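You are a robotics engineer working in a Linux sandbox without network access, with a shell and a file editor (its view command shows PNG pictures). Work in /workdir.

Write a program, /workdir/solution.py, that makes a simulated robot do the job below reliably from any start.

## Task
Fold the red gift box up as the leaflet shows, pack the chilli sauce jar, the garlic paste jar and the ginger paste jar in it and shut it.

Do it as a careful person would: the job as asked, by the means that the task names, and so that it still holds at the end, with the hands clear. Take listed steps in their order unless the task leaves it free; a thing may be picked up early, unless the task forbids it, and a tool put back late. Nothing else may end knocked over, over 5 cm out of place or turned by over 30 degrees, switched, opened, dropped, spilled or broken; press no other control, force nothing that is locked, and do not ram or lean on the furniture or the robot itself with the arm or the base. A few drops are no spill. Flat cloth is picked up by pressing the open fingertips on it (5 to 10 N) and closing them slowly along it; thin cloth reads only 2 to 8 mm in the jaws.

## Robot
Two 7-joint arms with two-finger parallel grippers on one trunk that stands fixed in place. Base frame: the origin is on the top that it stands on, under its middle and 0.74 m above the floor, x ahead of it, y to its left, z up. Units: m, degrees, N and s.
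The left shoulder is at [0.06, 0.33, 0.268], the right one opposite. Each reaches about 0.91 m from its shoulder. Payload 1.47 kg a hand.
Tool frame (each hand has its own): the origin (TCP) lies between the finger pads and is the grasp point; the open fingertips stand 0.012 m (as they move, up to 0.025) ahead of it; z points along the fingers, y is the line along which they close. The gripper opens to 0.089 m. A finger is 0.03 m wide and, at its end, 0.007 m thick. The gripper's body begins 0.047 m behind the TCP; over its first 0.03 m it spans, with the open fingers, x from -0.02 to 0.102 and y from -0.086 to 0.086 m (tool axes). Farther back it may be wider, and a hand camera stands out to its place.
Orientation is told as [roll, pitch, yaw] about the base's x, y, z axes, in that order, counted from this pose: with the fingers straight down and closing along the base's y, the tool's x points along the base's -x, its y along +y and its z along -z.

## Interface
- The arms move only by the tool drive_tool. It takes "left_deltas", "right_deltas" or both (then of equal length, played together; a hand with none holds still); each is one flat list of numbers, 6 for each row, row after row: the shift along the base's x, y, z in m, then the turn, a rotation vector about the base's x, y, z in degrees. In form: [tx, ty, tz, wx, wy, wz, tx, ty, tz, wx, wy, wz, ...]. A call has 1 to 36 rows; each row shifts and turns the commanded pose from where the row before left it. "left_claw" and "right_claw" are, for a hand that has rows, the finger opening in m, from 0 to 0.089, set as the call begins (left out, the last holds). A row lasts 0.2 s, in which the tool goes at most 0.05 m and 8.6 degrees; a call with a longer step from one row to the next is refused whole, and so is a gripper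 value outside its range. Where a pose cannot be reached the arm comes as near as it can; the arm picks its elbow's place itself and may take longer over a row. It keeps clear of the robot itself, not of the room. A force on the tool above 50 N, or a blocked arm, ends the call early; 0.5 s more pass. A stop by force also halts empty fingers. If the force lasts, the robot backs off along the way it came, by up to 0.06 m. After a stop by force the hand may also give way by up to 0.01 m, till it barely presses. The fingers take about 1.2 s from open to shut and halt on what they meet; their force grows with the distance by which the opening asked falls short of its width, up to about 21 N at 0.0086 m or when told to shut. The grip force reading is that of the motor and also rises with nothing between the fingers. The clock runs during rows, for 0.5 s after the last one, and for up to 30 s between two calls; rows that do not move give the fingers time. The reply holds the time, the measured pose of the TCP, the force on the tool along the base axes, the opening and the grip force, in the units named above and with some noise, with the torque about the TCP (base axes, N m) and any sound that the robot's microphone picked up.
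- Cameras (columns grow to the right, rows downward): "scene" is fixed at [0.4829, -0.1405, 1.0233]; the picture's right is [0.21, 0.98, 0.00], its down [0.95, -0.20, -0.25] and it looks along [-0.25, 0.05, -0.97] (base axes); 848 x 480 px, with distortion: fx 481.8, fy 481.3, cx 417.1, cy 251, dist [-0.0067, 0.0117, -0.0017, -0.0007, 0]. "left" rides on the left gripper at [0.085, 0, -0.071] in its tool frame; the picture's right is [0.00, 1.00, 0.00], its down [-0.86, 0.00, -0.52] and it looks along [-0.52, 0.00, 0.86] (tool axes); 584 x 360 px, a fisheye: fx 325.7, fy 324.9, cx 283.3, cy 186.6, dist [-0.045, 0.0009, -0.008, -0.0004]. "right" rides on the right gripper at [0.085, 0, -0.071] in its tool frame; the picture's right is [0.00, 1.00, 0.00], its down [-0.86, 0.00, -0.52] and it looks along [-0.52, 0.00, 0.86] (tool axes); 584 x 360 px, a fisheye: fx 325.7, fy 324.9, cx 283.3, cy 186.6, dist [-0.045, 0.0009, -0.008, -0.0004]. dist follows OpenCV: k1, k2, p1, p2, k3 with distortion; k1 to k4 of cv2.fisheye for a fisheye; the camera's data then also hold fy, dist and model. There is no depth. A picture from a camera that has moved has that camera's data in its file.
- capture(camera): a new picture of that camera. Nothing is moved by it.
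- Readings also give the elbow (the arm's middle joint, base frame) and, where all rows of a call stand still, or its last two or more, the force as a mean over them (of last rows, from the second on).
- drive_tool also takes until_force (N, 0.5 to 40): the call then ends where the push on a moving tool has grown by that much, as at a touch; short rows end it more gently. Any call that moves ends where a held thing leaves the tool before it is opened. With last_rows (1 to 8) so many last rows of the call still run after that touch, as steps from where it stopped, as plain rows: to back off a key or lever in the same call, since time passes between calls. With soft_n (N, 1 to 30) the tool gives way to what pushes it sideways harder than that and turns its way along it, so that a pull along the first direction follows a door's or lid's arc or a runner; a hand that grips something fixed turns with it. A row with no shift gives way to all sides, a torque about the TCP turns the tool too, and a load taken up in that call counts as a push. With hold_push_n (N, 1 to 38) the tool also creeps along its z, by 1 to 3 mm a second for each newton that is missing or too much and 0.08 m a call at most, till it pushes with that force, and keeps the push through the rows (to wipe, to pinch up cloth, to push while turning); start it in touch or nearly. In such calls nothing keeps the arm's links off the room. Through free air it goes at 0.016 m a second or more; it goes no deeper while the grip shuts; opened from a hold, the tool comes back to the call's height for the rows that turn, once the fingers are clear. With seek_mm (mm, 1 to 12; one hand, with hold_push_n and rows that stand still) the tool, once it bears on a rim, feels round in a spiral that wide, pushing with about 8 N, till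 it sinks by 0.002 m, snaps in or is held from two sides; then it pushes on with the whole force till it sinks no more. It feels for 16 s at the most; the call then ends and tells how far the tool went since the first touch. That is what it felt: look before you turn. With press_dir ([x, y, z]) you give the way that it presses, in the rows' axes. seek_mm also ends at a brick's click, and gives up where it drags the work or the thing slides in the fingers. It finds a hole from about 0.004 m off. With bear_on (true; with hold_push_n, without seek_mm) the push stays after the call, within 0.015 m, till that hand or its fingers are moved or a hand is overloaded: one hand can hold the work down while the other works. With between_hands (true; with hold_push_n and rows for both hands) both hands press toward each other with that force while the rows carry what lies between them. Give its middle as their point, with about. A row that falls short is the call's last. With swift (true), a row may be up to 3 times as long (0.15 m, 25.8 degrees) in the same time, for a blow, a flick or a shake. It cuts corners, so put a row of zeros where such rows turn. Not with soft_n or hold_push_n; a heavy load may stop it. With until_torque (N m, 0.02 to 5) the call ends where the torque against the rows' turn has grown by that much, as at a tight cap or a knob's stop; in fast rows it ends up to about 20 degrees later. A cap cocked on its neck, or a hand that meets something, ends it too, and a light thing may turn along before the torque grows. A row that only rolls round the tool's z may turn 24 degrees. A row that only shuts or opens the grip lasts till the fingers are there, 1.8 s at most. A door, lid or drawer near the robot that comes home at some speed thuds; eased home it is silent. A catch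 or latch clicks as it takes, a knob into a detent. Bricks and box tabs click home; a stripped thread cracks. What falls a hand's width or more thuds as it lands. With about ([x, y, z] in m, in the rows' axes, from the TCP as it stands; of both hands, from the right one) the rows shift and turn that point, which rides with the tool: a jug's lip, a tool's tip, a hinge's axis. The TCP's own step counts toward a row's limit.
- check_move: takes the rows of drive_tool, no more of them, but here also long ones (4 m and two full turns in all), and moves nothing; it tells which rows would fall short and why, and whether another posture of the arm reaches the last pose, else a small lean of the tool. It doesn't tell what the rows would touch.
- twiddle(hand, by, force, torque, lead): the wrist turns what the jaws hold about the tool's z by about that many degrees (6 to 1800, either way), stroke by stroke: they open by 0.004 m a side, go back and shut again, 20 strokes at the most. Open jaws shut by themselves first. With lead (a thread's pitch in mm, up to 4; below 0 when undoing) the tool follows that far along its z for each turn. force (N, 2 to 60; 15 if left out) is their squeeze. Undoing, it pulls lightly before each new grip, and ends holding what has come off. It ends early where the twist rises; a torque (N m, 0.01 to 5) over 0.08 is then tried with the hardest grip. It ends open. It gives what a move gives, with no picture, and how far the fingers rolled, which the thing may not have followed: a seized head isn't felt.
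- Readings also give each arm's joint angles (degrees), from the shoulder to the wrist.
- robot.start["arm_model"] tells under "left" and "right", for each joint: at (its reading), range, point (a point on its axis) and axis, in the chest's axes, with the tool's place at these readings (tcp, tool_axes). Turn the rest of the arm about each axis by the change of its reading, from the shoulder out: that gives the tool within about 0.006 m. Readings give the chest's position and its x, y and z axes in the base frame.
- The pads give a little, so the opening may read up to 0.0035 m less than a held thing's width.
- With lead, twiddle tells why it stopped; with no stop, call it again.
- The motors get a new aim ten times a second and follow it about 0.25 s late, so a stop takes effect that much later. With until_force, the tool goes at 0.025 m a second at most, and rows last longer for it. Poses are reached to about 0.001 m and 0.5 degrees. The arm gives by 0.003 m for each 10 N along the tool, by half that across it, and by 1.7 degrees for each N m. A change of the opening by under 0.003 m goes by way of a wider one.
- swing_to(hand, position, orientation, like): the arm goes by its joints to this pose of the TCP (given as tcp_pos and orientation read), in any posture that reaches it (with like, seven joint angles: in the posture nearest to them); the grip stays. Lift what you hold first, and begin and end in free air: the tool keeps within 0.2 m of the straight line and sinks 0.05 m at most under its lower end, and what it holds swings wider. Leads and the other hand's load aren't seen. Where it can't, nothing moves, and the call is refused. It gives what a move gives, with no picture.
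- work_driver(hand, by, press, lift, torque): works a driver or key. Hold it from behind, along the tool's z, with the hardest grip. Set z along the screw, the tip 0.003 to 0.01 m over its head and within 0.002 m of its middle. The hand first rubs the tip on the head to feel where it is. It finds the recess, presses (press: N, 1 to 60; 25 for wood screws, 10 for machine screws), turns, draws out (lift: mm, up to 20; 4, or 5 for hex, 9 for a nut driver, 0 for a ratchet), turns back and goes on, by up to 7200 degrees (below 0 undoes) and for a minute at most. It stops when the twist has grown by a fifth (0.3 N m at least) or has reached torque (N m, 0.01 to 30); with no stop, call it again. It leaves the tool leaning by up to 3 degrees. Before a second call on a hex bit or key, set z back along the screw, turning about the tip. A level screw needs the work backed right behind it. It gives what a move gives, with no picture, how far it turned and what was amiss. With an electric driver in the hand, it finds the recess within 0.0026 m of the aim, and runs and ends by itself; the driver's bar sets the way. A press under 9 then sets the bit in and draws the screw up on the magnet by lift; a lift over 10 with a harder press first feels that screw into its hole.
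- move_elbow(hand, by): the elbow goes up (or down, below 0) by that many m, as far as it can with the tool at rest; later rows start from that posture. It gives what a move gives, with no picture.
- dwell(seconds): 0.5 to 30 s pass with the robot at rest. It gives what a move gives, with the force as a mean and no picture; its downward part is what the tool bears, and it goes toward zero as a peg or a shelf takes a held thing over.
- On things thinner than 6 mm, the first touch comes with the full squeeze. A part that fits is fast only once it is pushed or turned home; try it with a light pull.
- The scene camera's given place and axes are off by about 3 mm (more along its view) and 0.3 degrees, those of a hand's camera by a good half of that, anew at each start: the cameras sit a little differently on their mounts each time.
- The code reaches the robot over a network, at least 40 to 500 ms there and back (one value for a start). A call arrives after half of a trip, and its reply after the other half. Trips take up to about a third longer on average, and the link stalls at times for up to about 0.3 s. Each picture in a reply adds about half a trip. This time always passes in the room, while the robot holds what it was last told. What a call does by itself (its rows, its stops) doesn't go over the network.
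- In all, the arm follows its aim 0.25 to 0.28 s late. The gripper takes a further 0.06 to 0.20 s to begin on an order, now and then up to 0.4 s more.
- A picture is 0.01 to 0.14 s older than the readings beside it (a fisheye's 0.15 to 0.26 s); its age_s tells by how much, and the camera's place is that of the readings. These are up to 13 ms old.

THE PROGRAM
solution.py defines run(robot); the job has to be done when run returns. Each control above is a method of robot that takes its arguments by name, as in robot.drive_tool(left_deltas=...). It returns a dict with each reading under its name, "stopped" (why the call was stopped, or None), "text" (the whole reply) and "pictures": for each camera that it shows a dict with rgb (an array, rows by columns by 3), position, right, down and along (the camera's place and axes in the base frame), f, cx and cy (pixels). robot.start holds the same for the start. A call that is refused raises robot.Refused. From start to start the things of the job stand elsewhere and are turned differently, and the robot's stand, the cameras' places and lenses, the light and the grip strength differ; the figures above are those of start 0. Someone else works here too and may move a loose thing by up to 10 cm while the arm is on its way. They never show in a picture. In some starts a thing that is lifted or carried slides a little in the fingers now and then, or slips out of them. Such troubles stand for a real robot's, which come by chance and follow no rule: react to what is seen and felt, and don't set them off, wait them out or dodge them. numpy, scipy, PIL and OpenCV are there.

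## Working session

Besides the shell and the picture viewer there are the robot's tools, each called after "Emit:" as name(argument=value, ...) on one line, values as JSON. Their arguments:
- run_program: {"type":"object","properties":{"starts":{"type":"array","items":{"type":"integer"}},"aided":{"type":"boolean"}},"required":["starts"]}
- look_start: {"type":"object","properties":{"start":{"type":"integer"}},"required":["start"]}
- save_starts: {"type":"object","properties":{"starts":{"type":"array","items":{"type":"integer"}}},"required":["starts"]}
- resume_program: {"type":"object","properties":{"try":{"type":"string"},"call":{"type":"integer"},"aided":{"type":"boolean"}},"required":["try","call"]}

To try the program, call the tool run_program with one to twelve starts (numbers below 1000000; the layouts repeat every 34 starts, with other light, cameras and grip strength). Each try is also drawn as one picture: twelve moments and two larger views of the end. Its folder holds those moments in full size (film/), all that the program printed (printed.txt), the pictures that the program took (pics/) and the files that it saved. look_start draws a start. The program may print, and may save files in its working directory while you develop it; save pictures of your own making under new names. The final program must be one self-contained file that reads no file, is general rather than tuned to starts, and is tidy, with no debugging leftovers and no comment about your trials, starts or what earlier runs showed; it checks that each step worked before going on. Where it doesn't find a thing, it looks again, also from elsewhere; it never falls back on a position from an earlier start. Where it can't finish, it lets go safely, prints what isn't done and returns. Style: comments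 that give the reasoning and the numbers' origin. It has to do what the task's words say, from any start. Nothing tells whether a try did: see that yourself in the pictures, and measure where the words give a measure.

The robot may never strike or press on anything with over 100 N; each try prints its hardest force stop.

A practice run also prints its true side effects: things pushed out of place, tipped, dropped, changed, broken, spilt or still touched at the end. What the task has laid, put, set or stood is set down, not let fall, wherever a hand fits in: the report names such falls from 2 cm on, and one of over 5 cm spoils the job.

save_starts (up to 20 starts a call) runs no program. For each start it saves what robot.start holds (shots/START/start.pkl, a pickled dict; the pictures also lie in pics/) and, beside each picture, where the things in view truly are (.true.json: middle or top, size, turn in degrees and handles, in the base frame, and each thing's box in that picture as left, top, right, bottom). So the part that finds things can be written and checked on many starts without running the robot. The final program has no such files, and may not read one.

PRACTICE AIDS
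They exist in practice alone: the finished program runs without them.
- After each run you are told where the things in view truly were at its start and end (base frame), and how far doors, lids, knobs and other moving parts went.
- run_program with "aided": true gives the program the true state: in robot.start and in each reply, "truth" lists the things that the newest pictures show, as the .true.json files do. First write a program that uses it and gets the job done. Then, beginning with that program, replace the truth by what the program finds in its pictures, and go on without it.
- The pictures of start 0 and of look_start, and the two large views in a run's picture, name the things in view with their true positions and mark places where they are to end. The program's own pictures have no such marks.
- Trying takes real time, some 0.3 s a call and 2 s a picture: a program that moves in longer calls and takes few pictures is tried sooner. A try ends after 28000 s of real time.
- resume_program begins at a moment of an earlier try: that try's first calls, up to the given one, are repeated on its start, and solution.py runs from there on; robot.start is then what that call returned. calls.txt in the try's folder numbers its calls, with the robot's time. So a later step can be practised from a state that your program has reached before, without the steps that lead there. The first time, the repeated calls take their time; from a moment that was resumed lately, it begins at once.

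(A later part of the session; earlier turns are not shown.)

```bash
cd /workdir && wc -l w/*.py
```

```text
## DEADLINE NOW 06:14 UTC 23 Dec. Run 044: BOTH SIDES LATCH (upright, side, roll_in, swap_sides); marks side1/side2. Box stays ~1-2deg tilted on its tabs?
LID PLAN: jars first (row u=-50,0,50 v=-10, jaws along v, vertical hand; awkward jars parked+regrasped at very start). Then holder pinches side (lean fwd), other hand overfolds wing to 130 (cam should draw wings in), swap, wing 2, grip flap from top + rotate to ~110; fork (open jaws on lid back + flap) rotates lid to 65; other hand presses shut.
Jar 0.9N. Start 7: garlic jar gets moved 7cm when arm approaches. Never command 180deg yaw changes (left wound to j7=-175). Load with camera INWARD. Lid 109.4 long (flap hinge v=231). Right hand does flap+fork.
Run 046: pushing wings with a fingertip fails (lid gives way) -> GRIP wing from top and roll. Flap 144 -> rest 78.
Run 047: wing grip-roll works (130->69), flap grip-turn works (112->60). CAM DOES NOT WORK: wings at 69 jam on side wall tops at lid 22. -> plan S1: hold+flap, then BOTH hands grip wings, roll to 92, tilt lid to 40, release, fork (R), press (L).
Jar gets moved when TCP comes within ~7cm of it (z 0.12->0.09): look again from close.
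   15 w/cam.py
   10 w/crop.py
   13 w/e1.py
   11 w/e10.py
    9 w/e11.py
    4 w/e12.py
    5 w/e13.py
    9 w/e14.py
    9 w/e15.py
   16 w/e2.py
   28 w/e3.py
    8 w/e4.py
   26 w/e5.py
    6 w/e6.py
   27 w/e7.py
   25 w/e8.py
    7 w/e9.py
   66 w/geo.py
   40 w/kin.py
  115 w/lib.py
   13 w/pack.py
   20 w/parts.py
   17 w/rect.py
   16 w/rect2.py
   20 w/rect3.py
   13 w/sheet.py
  219 w/steps.py
    9 w/t1.py
  776 total
```

```bash
cd /workdir && cat w/lib.py
```

```text
import numpy as np, cv2, json, pickle
from scipy.spatial.transform import Rotation as Rot
np.set_printoptions(precision=4,suppress=True,linewidth=200)
R0=np.diag([-1.,1,-1]); TIP=0.0243
def rpy(r,p,y): return Rot.from_euler('xyz',[r,p,y],degrees=True).as_matrix()@R0
def to_rpy(R): return Rot.from_matrix(R@R0).as_euler('xyz',degrees=True)
def rv(v): return Rot.from_rotvec(np.asarray(v,float),degrees=True).as_matrix()
def unit(v): v=np.asarray(v,float); return v/np.linalg.norm(v)
def aim(z,x):
    z=unit(z); x=np.asarray(x,float); x=unit(x-z*(x@z)); return np.column_stack([x,np.cross(z,x),z])
sin=lambda a:np.sin(np.radians(a)); cos=lambda a:np.cos(np.radians(a)); tan=lambda a:np.tan(np.radians(a))
OTHER={'left':'right','right':'left'}
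class Bot:
    def __init__(s,robot):
        s.r=robot; s.last=robot.start; s.truth={}; s.fresh={}; s.note(robot.start); s.sync(); s.m=1
    def sync(s): s.cmd={h:s.pose(h) for h in OTHER}
    def pose(s,h): return np.array(s.last[h+'_tcp_pos'],float), rpy(*s.last[h+'_orientation'])
    def note(s,o):
        if 'left_tcp_pos' in o: s.last=o
        for l in o.get('text','').split('\n'):
            if l.startswith('heard'): print('  **',l,o.get('time_s')); s.clicks=getattr(s,'clicks',0)+l.count('click')
        t=o.get('truth')
        if t and o.get('pictures'):
            s.fresh={x['name'].replace('red gift box ',''):x for x in t}; s.truth.update(s.fresh)
    def cap(s,c):
        o=s.r.capture(camera=c); s.note(o); return o['pictures'][c]
    def go(s,moves,v=0.03,w=7.0,claw={},hold=0,**kw):
        """moves: hand -> (p,R) or list of them"""
        W={h:(x if isinstance(x,list) else [x]) for h,x in moves.items()}
        n=max(len(x) for x in W.values())
        cur={h:s.cmd[h] for h in W}; rows={h:[] for h in W}; leg=[]
        for i in range(n):
            k=1; seg={}
            for h in W:
                p,R=W[h][min(i,len(W[h])-1)]
                d=p-cur[h][0]; r=Rot.from_matrix(R@cur[h][1].T).as_rotvec(degrees=True)
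                seg[h]=(d,r); k=max(k,int(np.ceil(np.linalg.norm(d)/v-1e-6)),int(np.ceil(np.linalg.norm(r)/w-1e-6)))
                cur[h]=(np.array(p,float),R)
            for h in W: rows[h]+=[np.r_[seg[h][0]/k,seg[h][1]/k]]*k
            leg+=[i]*k
        for h in W: rows[h]+=[np.zeros(6)]*hold
        leg+=[n-1]*hold
        for a in range(0,len(leg),36):
            args={h+'_deltas':[float(x) for x in np.ravel(rows[h][a:a+36])] for h in W}
            args.update({h+'_claw':float(c) for h,c in claw.items()})
            o=s.r.drive_tool(**args,**kw); s.note(o)
            if o['stopped']:
                s.sync()
                if 'held thing' not in o['stopped']: print('STOP',o['stopped'][:70])
                if 'held thing' in o['stopped']:
                    i=leg[min(len(leg)-1,a+int(o['stopped'].split('row ')[1].split()[0])-1)]
                    return s.go({h:x[min(i,len(x)-1):] for h,x in W.items()},v,w,claw,hold,**kw)
                return o
        for h in W:
            s.cmd[h]=cur[h]
            e=np.linalg.norm(s.pose(h)[0]-cur[h][0])
            if e>0.007+0.0007*np.linalg.norm(s.F(h)): print('SHORT',h,np.round(s.pose(h)[0]-cur[h][0],4),s.last[h+'_joint angles'],o['text'].split('chest axes')[-1][64:400])
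        return o
    def mv(s,h,*P,claw=None,**kw): return s.go({h:list(P) or [s.cmd[h]]},claw={} if claw is None else {h:claw},**kw)
    def rel(s,h,u,v,z): p,R=s.cmd[h]; return (p+s.D(u,v,z)/1000,R)
    def back(s,h,d): p,R=s.cmd[h]; return (p-R[:,2]*d/1000,R)
    def swing(s,h,p,R,like):
        o=s.r.swing_to(hand=h,position=[float(x) for x in p],orientation=[float(x) for x in to_rpy(R)],like=like); s.note(o); s.cmd[h]=(np.array(p,float),R); return o
    def F(s,h): return np.linalg.inv(s.B)@np.array(s.last.get(h+'_mean force',s.last[h+'_wrist_force']))
    def box(s):
        """box frame from truth (least squares over what is fixed to the floor)"""
        t=s.fresh if 'red gift box' in s.fresh else s.truth
        loc={'left outer wall':(-.0983,0),'right outer wall':(.0983,0),'front wall':(0,-.0565),'back wall':(0,.0565)}
        A=[(0,0)]; W=[t['red gift box']['centre'][:2]]
        for k in loc:
            if k in t: A.append(loc[k]); W.append(t[k]['pivot'][:2])
        A=np.array(A,float)@[1,1j]; W=np.array(W)@[1,1j]
        a0=np.radians(t['red gift box']['yaw'])
        z=((W-W.mean())*np.conj(A-A.mean())).sum()+0.008*np.exp(1j*a0); a=np.angle(z)
        c=(W-A*np.exp(1j*a)).mean()
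        s.setbox([c.real,c.imag,0],np.degrees(a)); return s.c,np.degrees(a)
    def setbox(s,c,yaw): s.c=np.array(c,float); s.yaw=yaw; s.B=rv([0,0,yaw])@np.diag([s.m,1,1])
    def mirror(s,m):
        s.m=m; s.setbox(s.c,s.yaw); return ('right','left') if m>0 else ('left','right')
    def P(s,u,v,z): return s.c+s.B@np.array([u,v,z])/1000
    def D(s,u,v,z): return s.B@np.array([u,v,z],float)
    def R(s,lu,lv,cam):
        """fingers down, top of the hand leaning lu, lv degrees; camera towards angle cam (0=+u, 90=+v)"""
        return aim(-s.D(tan(lu),tan(lv),1),s.D(cos(cam),sin(cam),0))
    def at(s,q,R,off=(0,0,TIP*1000)): return (s.P(*q)-R@np.array(off)/1000,R)
    def loc(s,h,off=(0,0,TIP*1000)):
        p,R=s.pose(h); return np.round(s.B.T@(p+R@np.array(off)/1000-s.c)*1000,1)
    def angles(s):
        return ' '.join(f"{''.join(w[0] for w in k.split()).upper() if k!='lid' else 'LID'}={x['now']:.0f}" for k,x in sorted(s.fresh.items()) if 'now' in x and abs(x['now'])>0.5)
    def log(s,tag,*cams):
        f=lambda x:','.join(f'{y:.0f}' for y in x); g=lambda x:','.join(f'{y:.1f}' for y in x)
        txt=' '.join(f"{h[0].upper()} {f(s.loc(h))} F {g(s.F(h))}" for h in OTHER); fr={}
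        for c in cams: s.cap(c); fr.update(s.fresh)
        if cams: s.fresh=fr
        t=s.truth['red gift box']
        print(tag,'|',txt,'|',*((f(np.array(t['centre'])*1000),t['yaw'],t['tilt'],s.angles()) if cams else ()))
    def ang(s,k): return s.truth[k]['now']
    def press(s,h,Ft,n=14,tol=2.5):
        Ft=np.array(Ft,float)
        for i in range(n):
            F=s.F(h); e=Ft-F
            if np.linalg.norm(e)<tol: break
            e[:2]=Ft[:2]*min(1,F[2]/Ft[2])-F[:2]
            e[2]=np.clip(e[2],-7,7 if np.linalg.norm(e[:2])<2+0.15*F[2] else 1)
            s.mv(h,s.rel(h,*(-e*[0.25,0.25,0.45])),v=0.002,hold=2)
        print('press',i,np.round(s.F(h),1))
    def pin(s,h,u,v,R,Ft,z=3):
        s.mv(h,s.at((u,v,z+9),R),claw=0); s.mv(h,s.at((u,v,z-2),R),v=0.003,hold=2); s.press(h,Ft)
    def unpin(s,h,up=60):
        p,R=s.pose(h); R=s.cmd[h][1]; s.mv(h,(p+[0,0,0.004],R),(p-R[:,2]*up/1000,R))
    def mark(s,name):
        o=s.r.dwell(seconds=0.5); s.note(o)
        with open('marks.txt','a') as f: f.write(json.dumps([name,o['time_s'],s.m,list(s.c),float(s.yaw),{h:[list(p),R.tolist()] for h,(p,R) in s.cmd.items()},{k:v for k,v in s.truth.items()}])+'\n')
    def restore(s):
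        _,_,s.m,c,yaw,cmd,s.truth=RESUME; s.setbox(c,yaw); s.cmd={h:(np.array(p),np.array(R)) for h,(p,R) in cmd.items()}; return s.mirror(s.m)
```

```bash
cd /workdir && cat w/steps.py
```

```text
EDGE=(-14.5,0,TIP*1000)
def lift_edge(b,h,hinge,out,L,R,N,upto,off=EDGE,extra=0):
    """hinge: (u,v) in line with the finger; out: unit (u,v) from hinge to free edge"""
    out=np.array([*out,0.]); H=np.array([*hinge,0.]); up=np.array([0,0,1.])
    def at(t,pre,z): return b.at(H+(L-pre)*(out*cos(t)+up*sin(t))+up*z,R,off)
    b.mv(h,at(0,-10,25),claw=0); b.mv(h,at(0,-10,2),v=0.01,hold=2)
    z=np.clip(2-b.loc(h,off)[2],-2,2); pre=-10; f=0
    for i in range(14):
        d=min(4 if pre<-3 else 2.5,max(0.8,(N-f)*0.5)); pre+=d
        b.mv(h,at(0,pre,z),hold=2); F=b.F(h); f=F@out-0.5*max(F[2],0); got=b.loc(h,off)[2]
        if f>N-1 and got<1.3: break
        if got>0.6: z-=0.7*got
        elif F[2]>2.5: z+=0.2*F[2]
    print('edge',i,round(pre,1),round(z,1),b.loc(h,off),np.round(b.F(h),1))
    t0=0
    for t in np.linspace(0,upto,4)[1:]:
        b.mv(h,*[at(x,pre+extra*min(1,x/15),z) for x in np.linspace(t0,t,5)[1:]],hold=2); t0=t
        n=b.F(h)@(out*cos(t)+up*sin(t)); pre+=0 if extra else (N-n)*0.3; b.log(f' lift {t} {n:.1f}',*(['scene'] if extra else []))
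def home(b):
    b.swing('left',[0.34,0.16,0.2],rpy(0,0,130),[30,0,0,110,0,70,-30])
    b.swing('right',[0.34,-0.16,0.2],rpy(0,0,-130),[30,0,0,110,0,70,-30])
def front_wall(b):
    A,B=b.mirror(1 if b.c[1]<0.03 else -1)
    RB=b.R(8,5,180); RA=b.R(0,0,-90)
    b.go({A:b.at((-110,-150,120),RA),B:b.at((10,28,70),RB)},claw={A:0,B:0})
    b.pin(B,10,28,RB,[0,5,30]); b.log('pin')
    lift_edge(b,A,(-35,-56.5),(0,-1),65,RA,11,48)
    b.mv(A,b.at((-35,-75,47),b.R(0,-12,-90),EDGE),b.at((-35,-41,48),b.R(0,-22,-90),EDGE),v=0.008,hold=2); b.log('fw','scene')
    b.mv(A,b.at((-35,-115,60),b.R(0,-12,-90),EDGE),v=0.015); b.unpin(B,90); b.log('fw rel','scene')
PSI=68
def wall_grip(b,phi=0,up=0,u=-45,psi=PSI):
    psi=psi+max(0,phi-40)/4
    return b.at((u,56.5-113*cos(phi)-(25+up)*cos(psi),1.5+113*sin(phi)+(25+up)*sin(psi)),b.R(0,psi-90,0))
def drag(b,A,c,yaw,n=6,**kw):
    c0,y0=b.c,b.yaw; W=[]
    for t in np.linspace(0,1,n+1)[1:]:
        b.setbox(c0+t*(np.array(c)-c0),y0+t*(yaw-y0)); W.append(wall_grip(b,**kw))
    b.mv(A,*W,v=0.012,w=4)
def back_wall(b):
    A,B=b.mirror(b.m); m=b.m
    b.go({A:[b.rel(A,0,-20,50),wall_grip(b,up=60)],B:(np.array([0.25,0.2*m,0.2]),b.cmd[B][1])},claw={A:0.04})
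    b.mv(A,wall_grip(b),v=0.015); b.mv(A,claw=0,hold=5); print('grip',b.last[A+'_width'])
    drag(b,A,[0.35,0.04*m,0],90); b.log('drag')
    RB=b.R(0,17,180)
    b.mv(B,b.at((20,106,60),RB)); b.pin(B,20,106,RB,[0,0,18]); b.log('pin')
    b.mv(A,*[wall_grip(b,p) for p in np.linspace(0,88,16)[1:]],v=0.012,hold=2); b.log('floor','scene')
    b.mv(A,*[wall_grip(b,p) for p in np.linspace(88,46,8)[1:]],v=0.012,hold=2)
    b.unpin(B,40); b.mv(B,(np.array([0.28,0.26*m,0.22]),b.R(0,0,-90)))
    b.mv(A,*[wall_grip(b,p) for p in np.linspace(46,0,7)[1:]],v=0.012)
    drag(b,A,[0.305,0.04*m,0],90,n=2)
    RB=b.R(5,-5,-90)
    b.mv(B,b.at((208,30,60),RB)); b.pin(B,208,30,RB,[0,0,25]); b.log('pin')
    b.mv(A,claw=0.04,hold=3); b.mv(A,wall_grip(b,up=70)); b.log('let go','scene')
def bw(t,u,r,n=0):
    """point of the back wall's plane: r from the hinge, n outside of the outer face"""
    return (u,56.5+r*cos(t)+(n+1.5)*sin(t),1.5+r*sin(t)-(n+1.5)*cos(t))
def fw(t,u,r,n=0):
    q=bw(t,u,r,n); return (q[0],-q[1],q[2])
def crush(b,A,pose,off=(0,0,TIP*1000),zt=30):
    t=146
    for i in range(8):
        b.mv(A,pose(t),v=0.003,hold=2); z=b.loc(A,off)[2]
        if z<zt+0.8 or np.linalg.norm(b.F(A))>32: break
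        t+=np.clip((z-zt)*2,2,9)
    b.log(f'crush {t:.0f} {z}','scene')
def overfold_back(b):
    A,B=b.mirror(b.m)
    R=b.R(-4,0,-90); E=(14.5,0,TIP*1000)
    b.mv(A,b.at((-150,-40,200),R),b.at((-135,150,190),R),claw=0)
    def at(t,drop,back=0):
        u,v,z=bw(t,-132,156); return b.at((u,v+back,z-drop),R,E)
    b.mv(A,at(35,-45,12),at(35,22,12),v=0.015)
    b.mv(A,*[at(t,np.interp(t,[35,50,90],[22,18,15])) for t in np.linspace(35,90,10)],v=0.015,hold=2)
    b.mv(A,*[b.at(bw(t,np.interp(t,[90,130],[-132,-115]),141),R,E) for t in np.linspace(90,140,9)],v=0.015,hold=2)
    R=b.R(0,0,-45); b.mv(A,b.at(bw(140,-80,125,6),R),v=0.01)
    R=b.R(0,5,0); b.mv(A,b.at(bw(138,-50,90,3),R),b.at(bw(137,-40,54,3),R),v=0.01,hold=2)
    crush(b,A,lambda t:b.at(bw(t,-40,54,2),R))
    b.mv(A,b.at(bw(150,-40,54,3),R),b.at(bw(138,-50,90,5),R),b.at(bw(138,-80,125,6),b.R(0,0,-45)),b.at(bw(138,-120,141,3),b.R(-4,0,-90),E),v=0.01)
    R=b.R(-4,0,-90)
    b.mv(A,*[b.at(bw(t,-132,141),R,E) for t in np.linspace(130,70,7)],b.at(bw(70,-185,141),R,E),b.at((-190,-100,170),R),v=0.015); b.log('rel','scene',A)

def work_pose(m): return [0.265,0.03*m,0],90+25*m
def pin_floor(b,B):
    R=b.R(5,-15,-90); b.mv(B,b.at((62,-30,130),R),b.at((62,0,90),R),claw=0); b.pin(B,62,20,R,[0,0,22],z=7); b.log('pin')
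def front_over(b):
    A,B=b.mirror(b.m); u=-62
    R=b.R(-8,-15,-90)
    b.mv(A,b.at((u,-140,120),R),b.at((u,-140,12),R),claw=0)
    b.mv(A,b.at((u,-108,20),R,EDGE),b.at((u,-78,42),R,EDGE),b.at(fw(100,u,54),R,EDGE),*[b.at(fw(t,u,54),R,EDGE) for t in (115,130)],v=0.012,hold=2)
    crush(b,A,lambda t:b.at(fw(t,u,54),R,EDGE),EDGE,29)
    b.mv(A,*[b.at(fw(t,u,54),R,EDGE) for t in (150,130,110,90,70)],b.at((u,-120,100),R),v=0.012); b.log('rel','scene')
def ear_pose(b,sg,t,R,r,z=16,gap=0):
    """sg=+1 back ear, -1 front ear; the fingertip's nearest corner touches the ear's outer face"""
    d=np.array([-cos(t),-sg*sin(t),0]); n=np.array([-sin(t),sg*cos(t),0])
    nb=R.T@b.D(*n)
    return b.at(np.array([-95,sg*56.5,z])+d*r+n*(1.5+gap+14.5*abs(nb[0])+6.5*abs(nb[1])),R)
def ear_at(b,sg,t,**kw):
    if sg>0: R=b.R(-np.interp(t,[45,120,165],[42,22,12]),np.interp(t,[30,90,130,165],[0,-14,-18,-22]),-90)
    else: R=b.R(-np.interp(t,[0,70,110,165],[10,22,22,12]),np.interp(t,[0,60,120],[-12,-6,0]),-90)
    return ear_pose(b,sg,t,R,np.interp(t,[20,70,120,160],[43,37,35,49]),z=14,**kw)
def ear(b,sg,tmax=173):
    A,B=b.mirror(b.m)
    ps=lambda t:ear_at(b,sg,t)
    p,R=ps(0); p=p+b.D(0,sg*0.033,0)
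    if sg>0: b.mv(A,b.at((-200,-10,100),R),b.at((-200,100,70),R),claw=0); b.mv(A,(p+b.D(-0.03,0,0.02),R),(p,R),v=0.015)
    else: b.mv(A,(p+[0,0,0.075],R),claw=0); b.mv(A,(p,R),v=0.015)
    b.log('at')
    b.mv(A,*[ps(t) for t in np.linspace(0,90,7)],v=0.012)
    b.mv(A,*[ps(t) for t in np.linspace(90,tmax,8)[1:]],v=0.012,hold=2); b.log('max','scene')
    b.mv(A,*[ps(t) for t in np.linspace(tmax,80,7)[1:]],v=0.012); b.mv(A,b.rel(A,-45,0,70)); b.log('rel','scene')
def to_work(b,m):
    A,B=b.mirror(b.m); b.unpin(B,110); b.mv(B,(np.array([0.33,0.24*b.m,0.18]),b.cmd[B][1])); b.cap('scene'); b.box()
    g=lambda up:wall_grip(b,up=up,psi=86)
    b.mv(A,b.at((-120,-90,130),b.R(0,-5,-45)),g(70),claw=0.04); b.mv(A,g(0),v=0.015); b.mv(A,claw=0,hold=5); print('grip',b.last[A+'_width'])
    assert b.last[A+'_width']>0.0015
    drag(b,A,*work_pose(m),psi=86); b.mv(A,claw=0.04,hold=3); b.mv(A,g(80),b.at((-130,-90,140),b.R(0,-5,-90))); b.log('moved','scene')
    A,B=b.mirror(m); pin_floor(b,B)

def carry(b,h,c,yaw,n=4):
    """the hand that holds the box slides it"""
    p,R=b.cmd[h]; c0,y0=b.c,b.yaw; W=[]
    for t in np.linspace(0,1,n+1)[1:]:
        Q=rv([0,0,t*(yaw-y0)]); W.append((c0+t*(np.array(c)-c0)+Q@(p-c0),Q@R))
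    b.mv(h,*W,v=0.012,w=4); b.setbox(c,yaw)
def side_pose(m): return [0.275,0,0],90+12*m
def take_front(b):
    A,B=b.mirror(b.m); R=b.R(0,-2,0); g=lambda up:b.at((68,-57.5-up*0.03,48+up),R,(0,0,0))
    b.mv(B,b.at((100,-90,130),b.R(0,-5,-70)),g(70),claw=0.05); b.mv(B,g(0),v=0.015); b.mv(B,claw=0,hold=5); print('grip',b.last[B+'_width'],b.last[B+'_joint angles'],b.last[B+'_elbow'])
def side(b,pivot):
    A,B=b.mirror(b.m); v=-3
    R=b.R(0,0,-90); sy=np.sign(R[:,1]@b.D(1,0,0)); Y=(0,sy*6.5,TIP*1000)
    hold=b.cmd[B]; o=b.P(pivot,0,0); Q=rv(np.cross(b.D(-1,0,0),[0,0,1])*np.degrees(36/(pivot+233)))
    R=b.R(-28,-5,-90)
    b.go({A:[b.at((-262,v,120),R,Y),b.at((-255,v,40),R,Y)],B:[hold,(o+Q@(hold[0]-o),Q@hold[1])]},claw={A:0})
    b.mv(A,b.at((-248,v,10),R,Y),b.at((-226,v,10),R,Y),v=0.012)
    def plate(t,r): return (-98.3-r*cos(t)-1.5*sin(t),v,1.5+r*sin(t)-1.5*cos(t))
    b.go({A:b.at(plate(13,126),R,Y),B:(hold[0]-[0,0,0.001],hold[1])},v=0.008)
    b.mv(A,*[b.at(plate(t,r),b.R(-l,-5,-90),Y) for t,r,l in ((25,124,28),(40,122,28),(55,120,26),(67,117,22),(79,114,16),(91,112,10))],v=0.012,hold=2); b.log('90','scene')
def roll_in(b,lean=25,v=10,d=42):
    A,B=b.mirror(b.m); R=b.R(0,0,-90); sy=np.sign(R[:,1]@b.D(1,0,0))
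    def over(g,d,l,f): return b.at((-98.3+d*sin(g)-1.5*cos(g),v,66.6+d*cos(g)+1.5*sin(g)),b.R(-l,-f,-90),(14.5,sy*31.5,22.8))
    b.mv(A,over(15,44,15,8),claw=0.05,hold=4)
    b.mv(A,*[over(*x) for x in ((30,44,15,12),(45,44,12,16),(60,44,8,20),(75,46,4,lean))],v=0.008)
    R=b.R(0,-lean,-90)
    E=(14.5,0,24); say=lambda t:b.log(f'{t} {b.last["time_s"]} {b.loc(A,E)[2]} {b.last[A+"_width"]} {b.last[A+"_grip_force"]}','scene')
    for a,d in ((0,42),(30,43),(48,46),(63,51)):
        u=-92.5+d*cos(a)+1.5*sin(a); z=68.5-d*sin(a)+1.5*cos(a); w=u+100.7
        b.mv(A,b.at((-100.7+w/2,v,z),R,E),claw=w/1000,v=0.005,hold=2)
    say('arc'); b.clicks=0
    for u,z,w in ((-90,27,17),(-94,33,8),(-95,36,0)):
        b.mv(A,b.at((u,v,z),R,E),claw=w/1000,v=0.001,hold=2); say('close')
        if b.last[A+'_width']<0.013: break
    b.mv(A,b.at((-95,v,12),R,E),claw=0.0115,v=0.004,hold=2)
    for z in (7,4.5,2.5,0.5,-1.5,-3):
        if b.clicks>=2 or b.F(A)[2]>22: break
        b.mv(A,b.at((-95,v,z),R,E),v=0.003,hold=2); say(z)
    b.mv(A,claw=0,hold=6); say('clamp')
    b.mv(A,b.at((-95,v,b.loc(A,E)[2]+0.5),R,E),v=0.002,hold=2); say('up')
def upright(b):
    A,B=b.mirror(b.m); R=b.R(-4,0,-90); E=(14.5,0,TIP*1000)
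    b.mv(A,b.at((-190,0,170),R),b.at(bw(65,-190,141),R,E),b.at(bw(65,-125,141),R,E),claw=0)
    b.mv(A,b.at(bw(80,-125,141),R,E),b.at(bw(98,-125,141),R,E),v=0.01,hold=2); b.log('upright','scene')
    b.mv(A,b.at(bw(76,-125,141),R,E),v=0.01); b.mv(A,b.at(bw(72,-190,141),R,E),b.at((-230,0,150),R)); b.log('rel','scene',A)
def swap_sides(b):
    A,B=b.mirror(b.m); b.mv(B,claw=0.04,hold=3); b.mv(B,b.rel(B,0,0,80),b.at((170,-60,170),b.R(5,-5,-50)),b.at((230,0,170),b.R(10,-5,-90)))
    carry(b,A,*side_pose(-b.m)); b.log('swapped','scene'); return b.mirror(-b.m)

LID=109.4
def lidpt(l,u,s,d=0,bw=85):
    """l: lid's lean from upright (forward +); s along the lid, d off its inner face"""
    return np.array([u,56.5+65*cos(bw)-s*sin(l)-d*cos(l),1.5+65*sin(bw)+s*cos(l)-d*sin(l)])
def wing_at(b,w,up=0,hw=None,l=-2):
    hw=w if hw is None else hw; e=lambda w:np.array([-cos(w),-sin(w),0])
    R=aim(-b.D(*(e(hw)*tan(13)+[0,0,1])),b.D(*e(hw)))
    return b.at(lidpt(l,-87.5,66+up,0,87)+e(w)*37,R)
def flap_at(b,l,f,u=-40,out=0):
    e=np.array([0,-sin(f),cos(f)]); return b.at(lidpt(l,u,LID)+e*(16+out),aim(-b.D(*e),b.D(-1,0,0)))
def fork_at(b,l,up=0,u=-25,w=40,drop=11,tilt=0,bw=88):
    t=l+tilt; R=aim(-b.D(0,-sin(t),cos(t)),b.D(-1,0,0)); sy=np.sign(R[:,1]@b.D(0,cos(t),sin(t)))
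    return b.at(lidpt(l,u,LID-drop+up,-1.5,bw),R,(0,sy*w/2,23.5))
def hold_pose(b,up=0): return b.at((95,2-0.5*up,42+up),b.R(0,-35,-90))
def hold_side(b):
    A,B=b.mirror(b.m); b.mv(B,hold_pose(b,110),hold_pose(b,50),claw=0.034); b.mv(B,hold_pose(b),v=0.015); b.mv(B,claw=0,hold=5); print('grip',b.last[B+'_width'])
def let_side(b):
    A,B=b.mirror(b.m); b.mv(B,claw=0.03,hold=3); b.mv(B,b.back(B,60),b.at((190,-70,170),b.R(0,-5,-90)))
def wing(b,top=130):
    A,B=b.mirror(b.m)
    b.mv(A,b.at((-165,-10,200),b.R(0,-5,-125)),wing_at(b,-5,50,25),claw=0.06); b.mv(A,wing_at(b,-5,0,25),v=0.015); b.mv(A,wing_at(b,20,0,25),claw=0,v=0.003,hold=3); print('grip',b.last[A+'_width'])
    b.mv(A,*[wing_at(b,w) for w in np.linspace(25,top,8)],v=0.012,hold=2); b.log('wmax','scene')
    b.mv(A,*[wing_at(b,w) for w in np.linspace(top,72,5)[1:]],v=0.015); b.mv(A,claw=0.03,hold=3); b.mv(A,wing_at(b,72,50),b.at((-180,-50,200),b.R(0,-5,-90))); b.log('wrel','scene')
def wing_pose(m): return [0.255,0.04*m,0],90+27*m
def load(b,h,name,u):
    c=np.array(b.truth[name]['centre']); s=1 if h=='left' else -1; R=rpy(0,0,90*s); P=lambda z:(np.array([*c[:2],z]),R)
    b.mv(h,P(0.14),claw=0.07)
    for z in (0.12,0.09,0.075):
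        b.cap('scene'); b.cap(h); c=np.array(b.truth[name]['centre']); print(name in b.fresh,c); b.mv(h,P(z),hold=2)
    b.mv(h,P(0.034),v=0.015); b.mv(h,claw=0,hold=6); F0=b.F(h); b.mv(h,P(0.14),hold=4); print(name,b.last[h+'_width'],b.F(h))
    R=b.R(0,0,180 if s*b.m>0 else 0); Q=lambda z:b.at((u,-9,z),R,(0,0,0))
    b.mv(h,Q(140)); b.mv(h,Q(60),v=0.015); b.mv(h,Q(37.5),v=0.005,hold=2); b.log('put'); b.mv(h,claw=0.056,hold=3); b.mv(h,Q(150),v=0.02)
def flap(b):
    A,B=b.mirror(b.m)
    b.mv(A,b.at((-170,-20,270),b.R(0,-5,-135)),flap_at(b,-5,-5,out=65),claw=0.064); b.mv(A,flap_at(b,-5,-5),v=0.015); b.mv(A,claw=0,hold=6); print('grip',b.last[A+'_width'])
    b.mv(A,*[flap_at(b,l,f) for l,f in zip(np.linspace(-5,-20,9),np.linspace(-5,95,9))],v=0.012,hold=2); b.log('flap','scene')
    b.mv(A,*[flap_at(b,l,f) for l,f in zip(np.linspace(-20,5,4),np.linspace(95,65,4))],v=0.012,hold=2); b.log('flap','scene')
    b.mv(A,claw=0.035,hold=3); b.mv(A,flap_at(b,5,65,out=70)); b.log('flap rel','scene')
def shut(b):
    A,B=b.mirror(b.m)
    b.mv(A,b.at((-25,-10,240),fork_at(b,25)[1]),fork_at(b,-4,45,w=44),claw=0.044); b.mv(A,fork_at(b,-4,w=44),v=0.008,hold=2); b.log('fork','scene')
    let_side(b)
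    l0=-4
    for l in (15,30,45,58,66):
        b.mv(A,*[fork_at(b,x,w=44) for x in np.linspace(l0,l,4)[1:]],v=0.008,hold=2); l0=l; b.log(f'l{l}','scene')
def wings_at(b,w,l=0,hw=None,out=0,lean=30,r=35,s=70,bw=87):
    """poses of both hands on their wings"""
    hw=w if hw is None else hw; up=np.array([0,-sin(l),cos(l)]); n=np.array([0,-cos(l),-sin(l)]); P={}
    for h,sg in zip(b.mirror(b.m),(-1,1)):
        e=lambda w:np.array([sg*cos(w),0,0])+n*sin(w); ax=up*cos(lean)+e(hw)*sin(lean)
        P[h]=b.at(lidpt(l,sg*87.5,s,0,bw)+e(w)*r+ax*out,aim(-b.D(*ax),b.D(*e(hw))))
    return P
```

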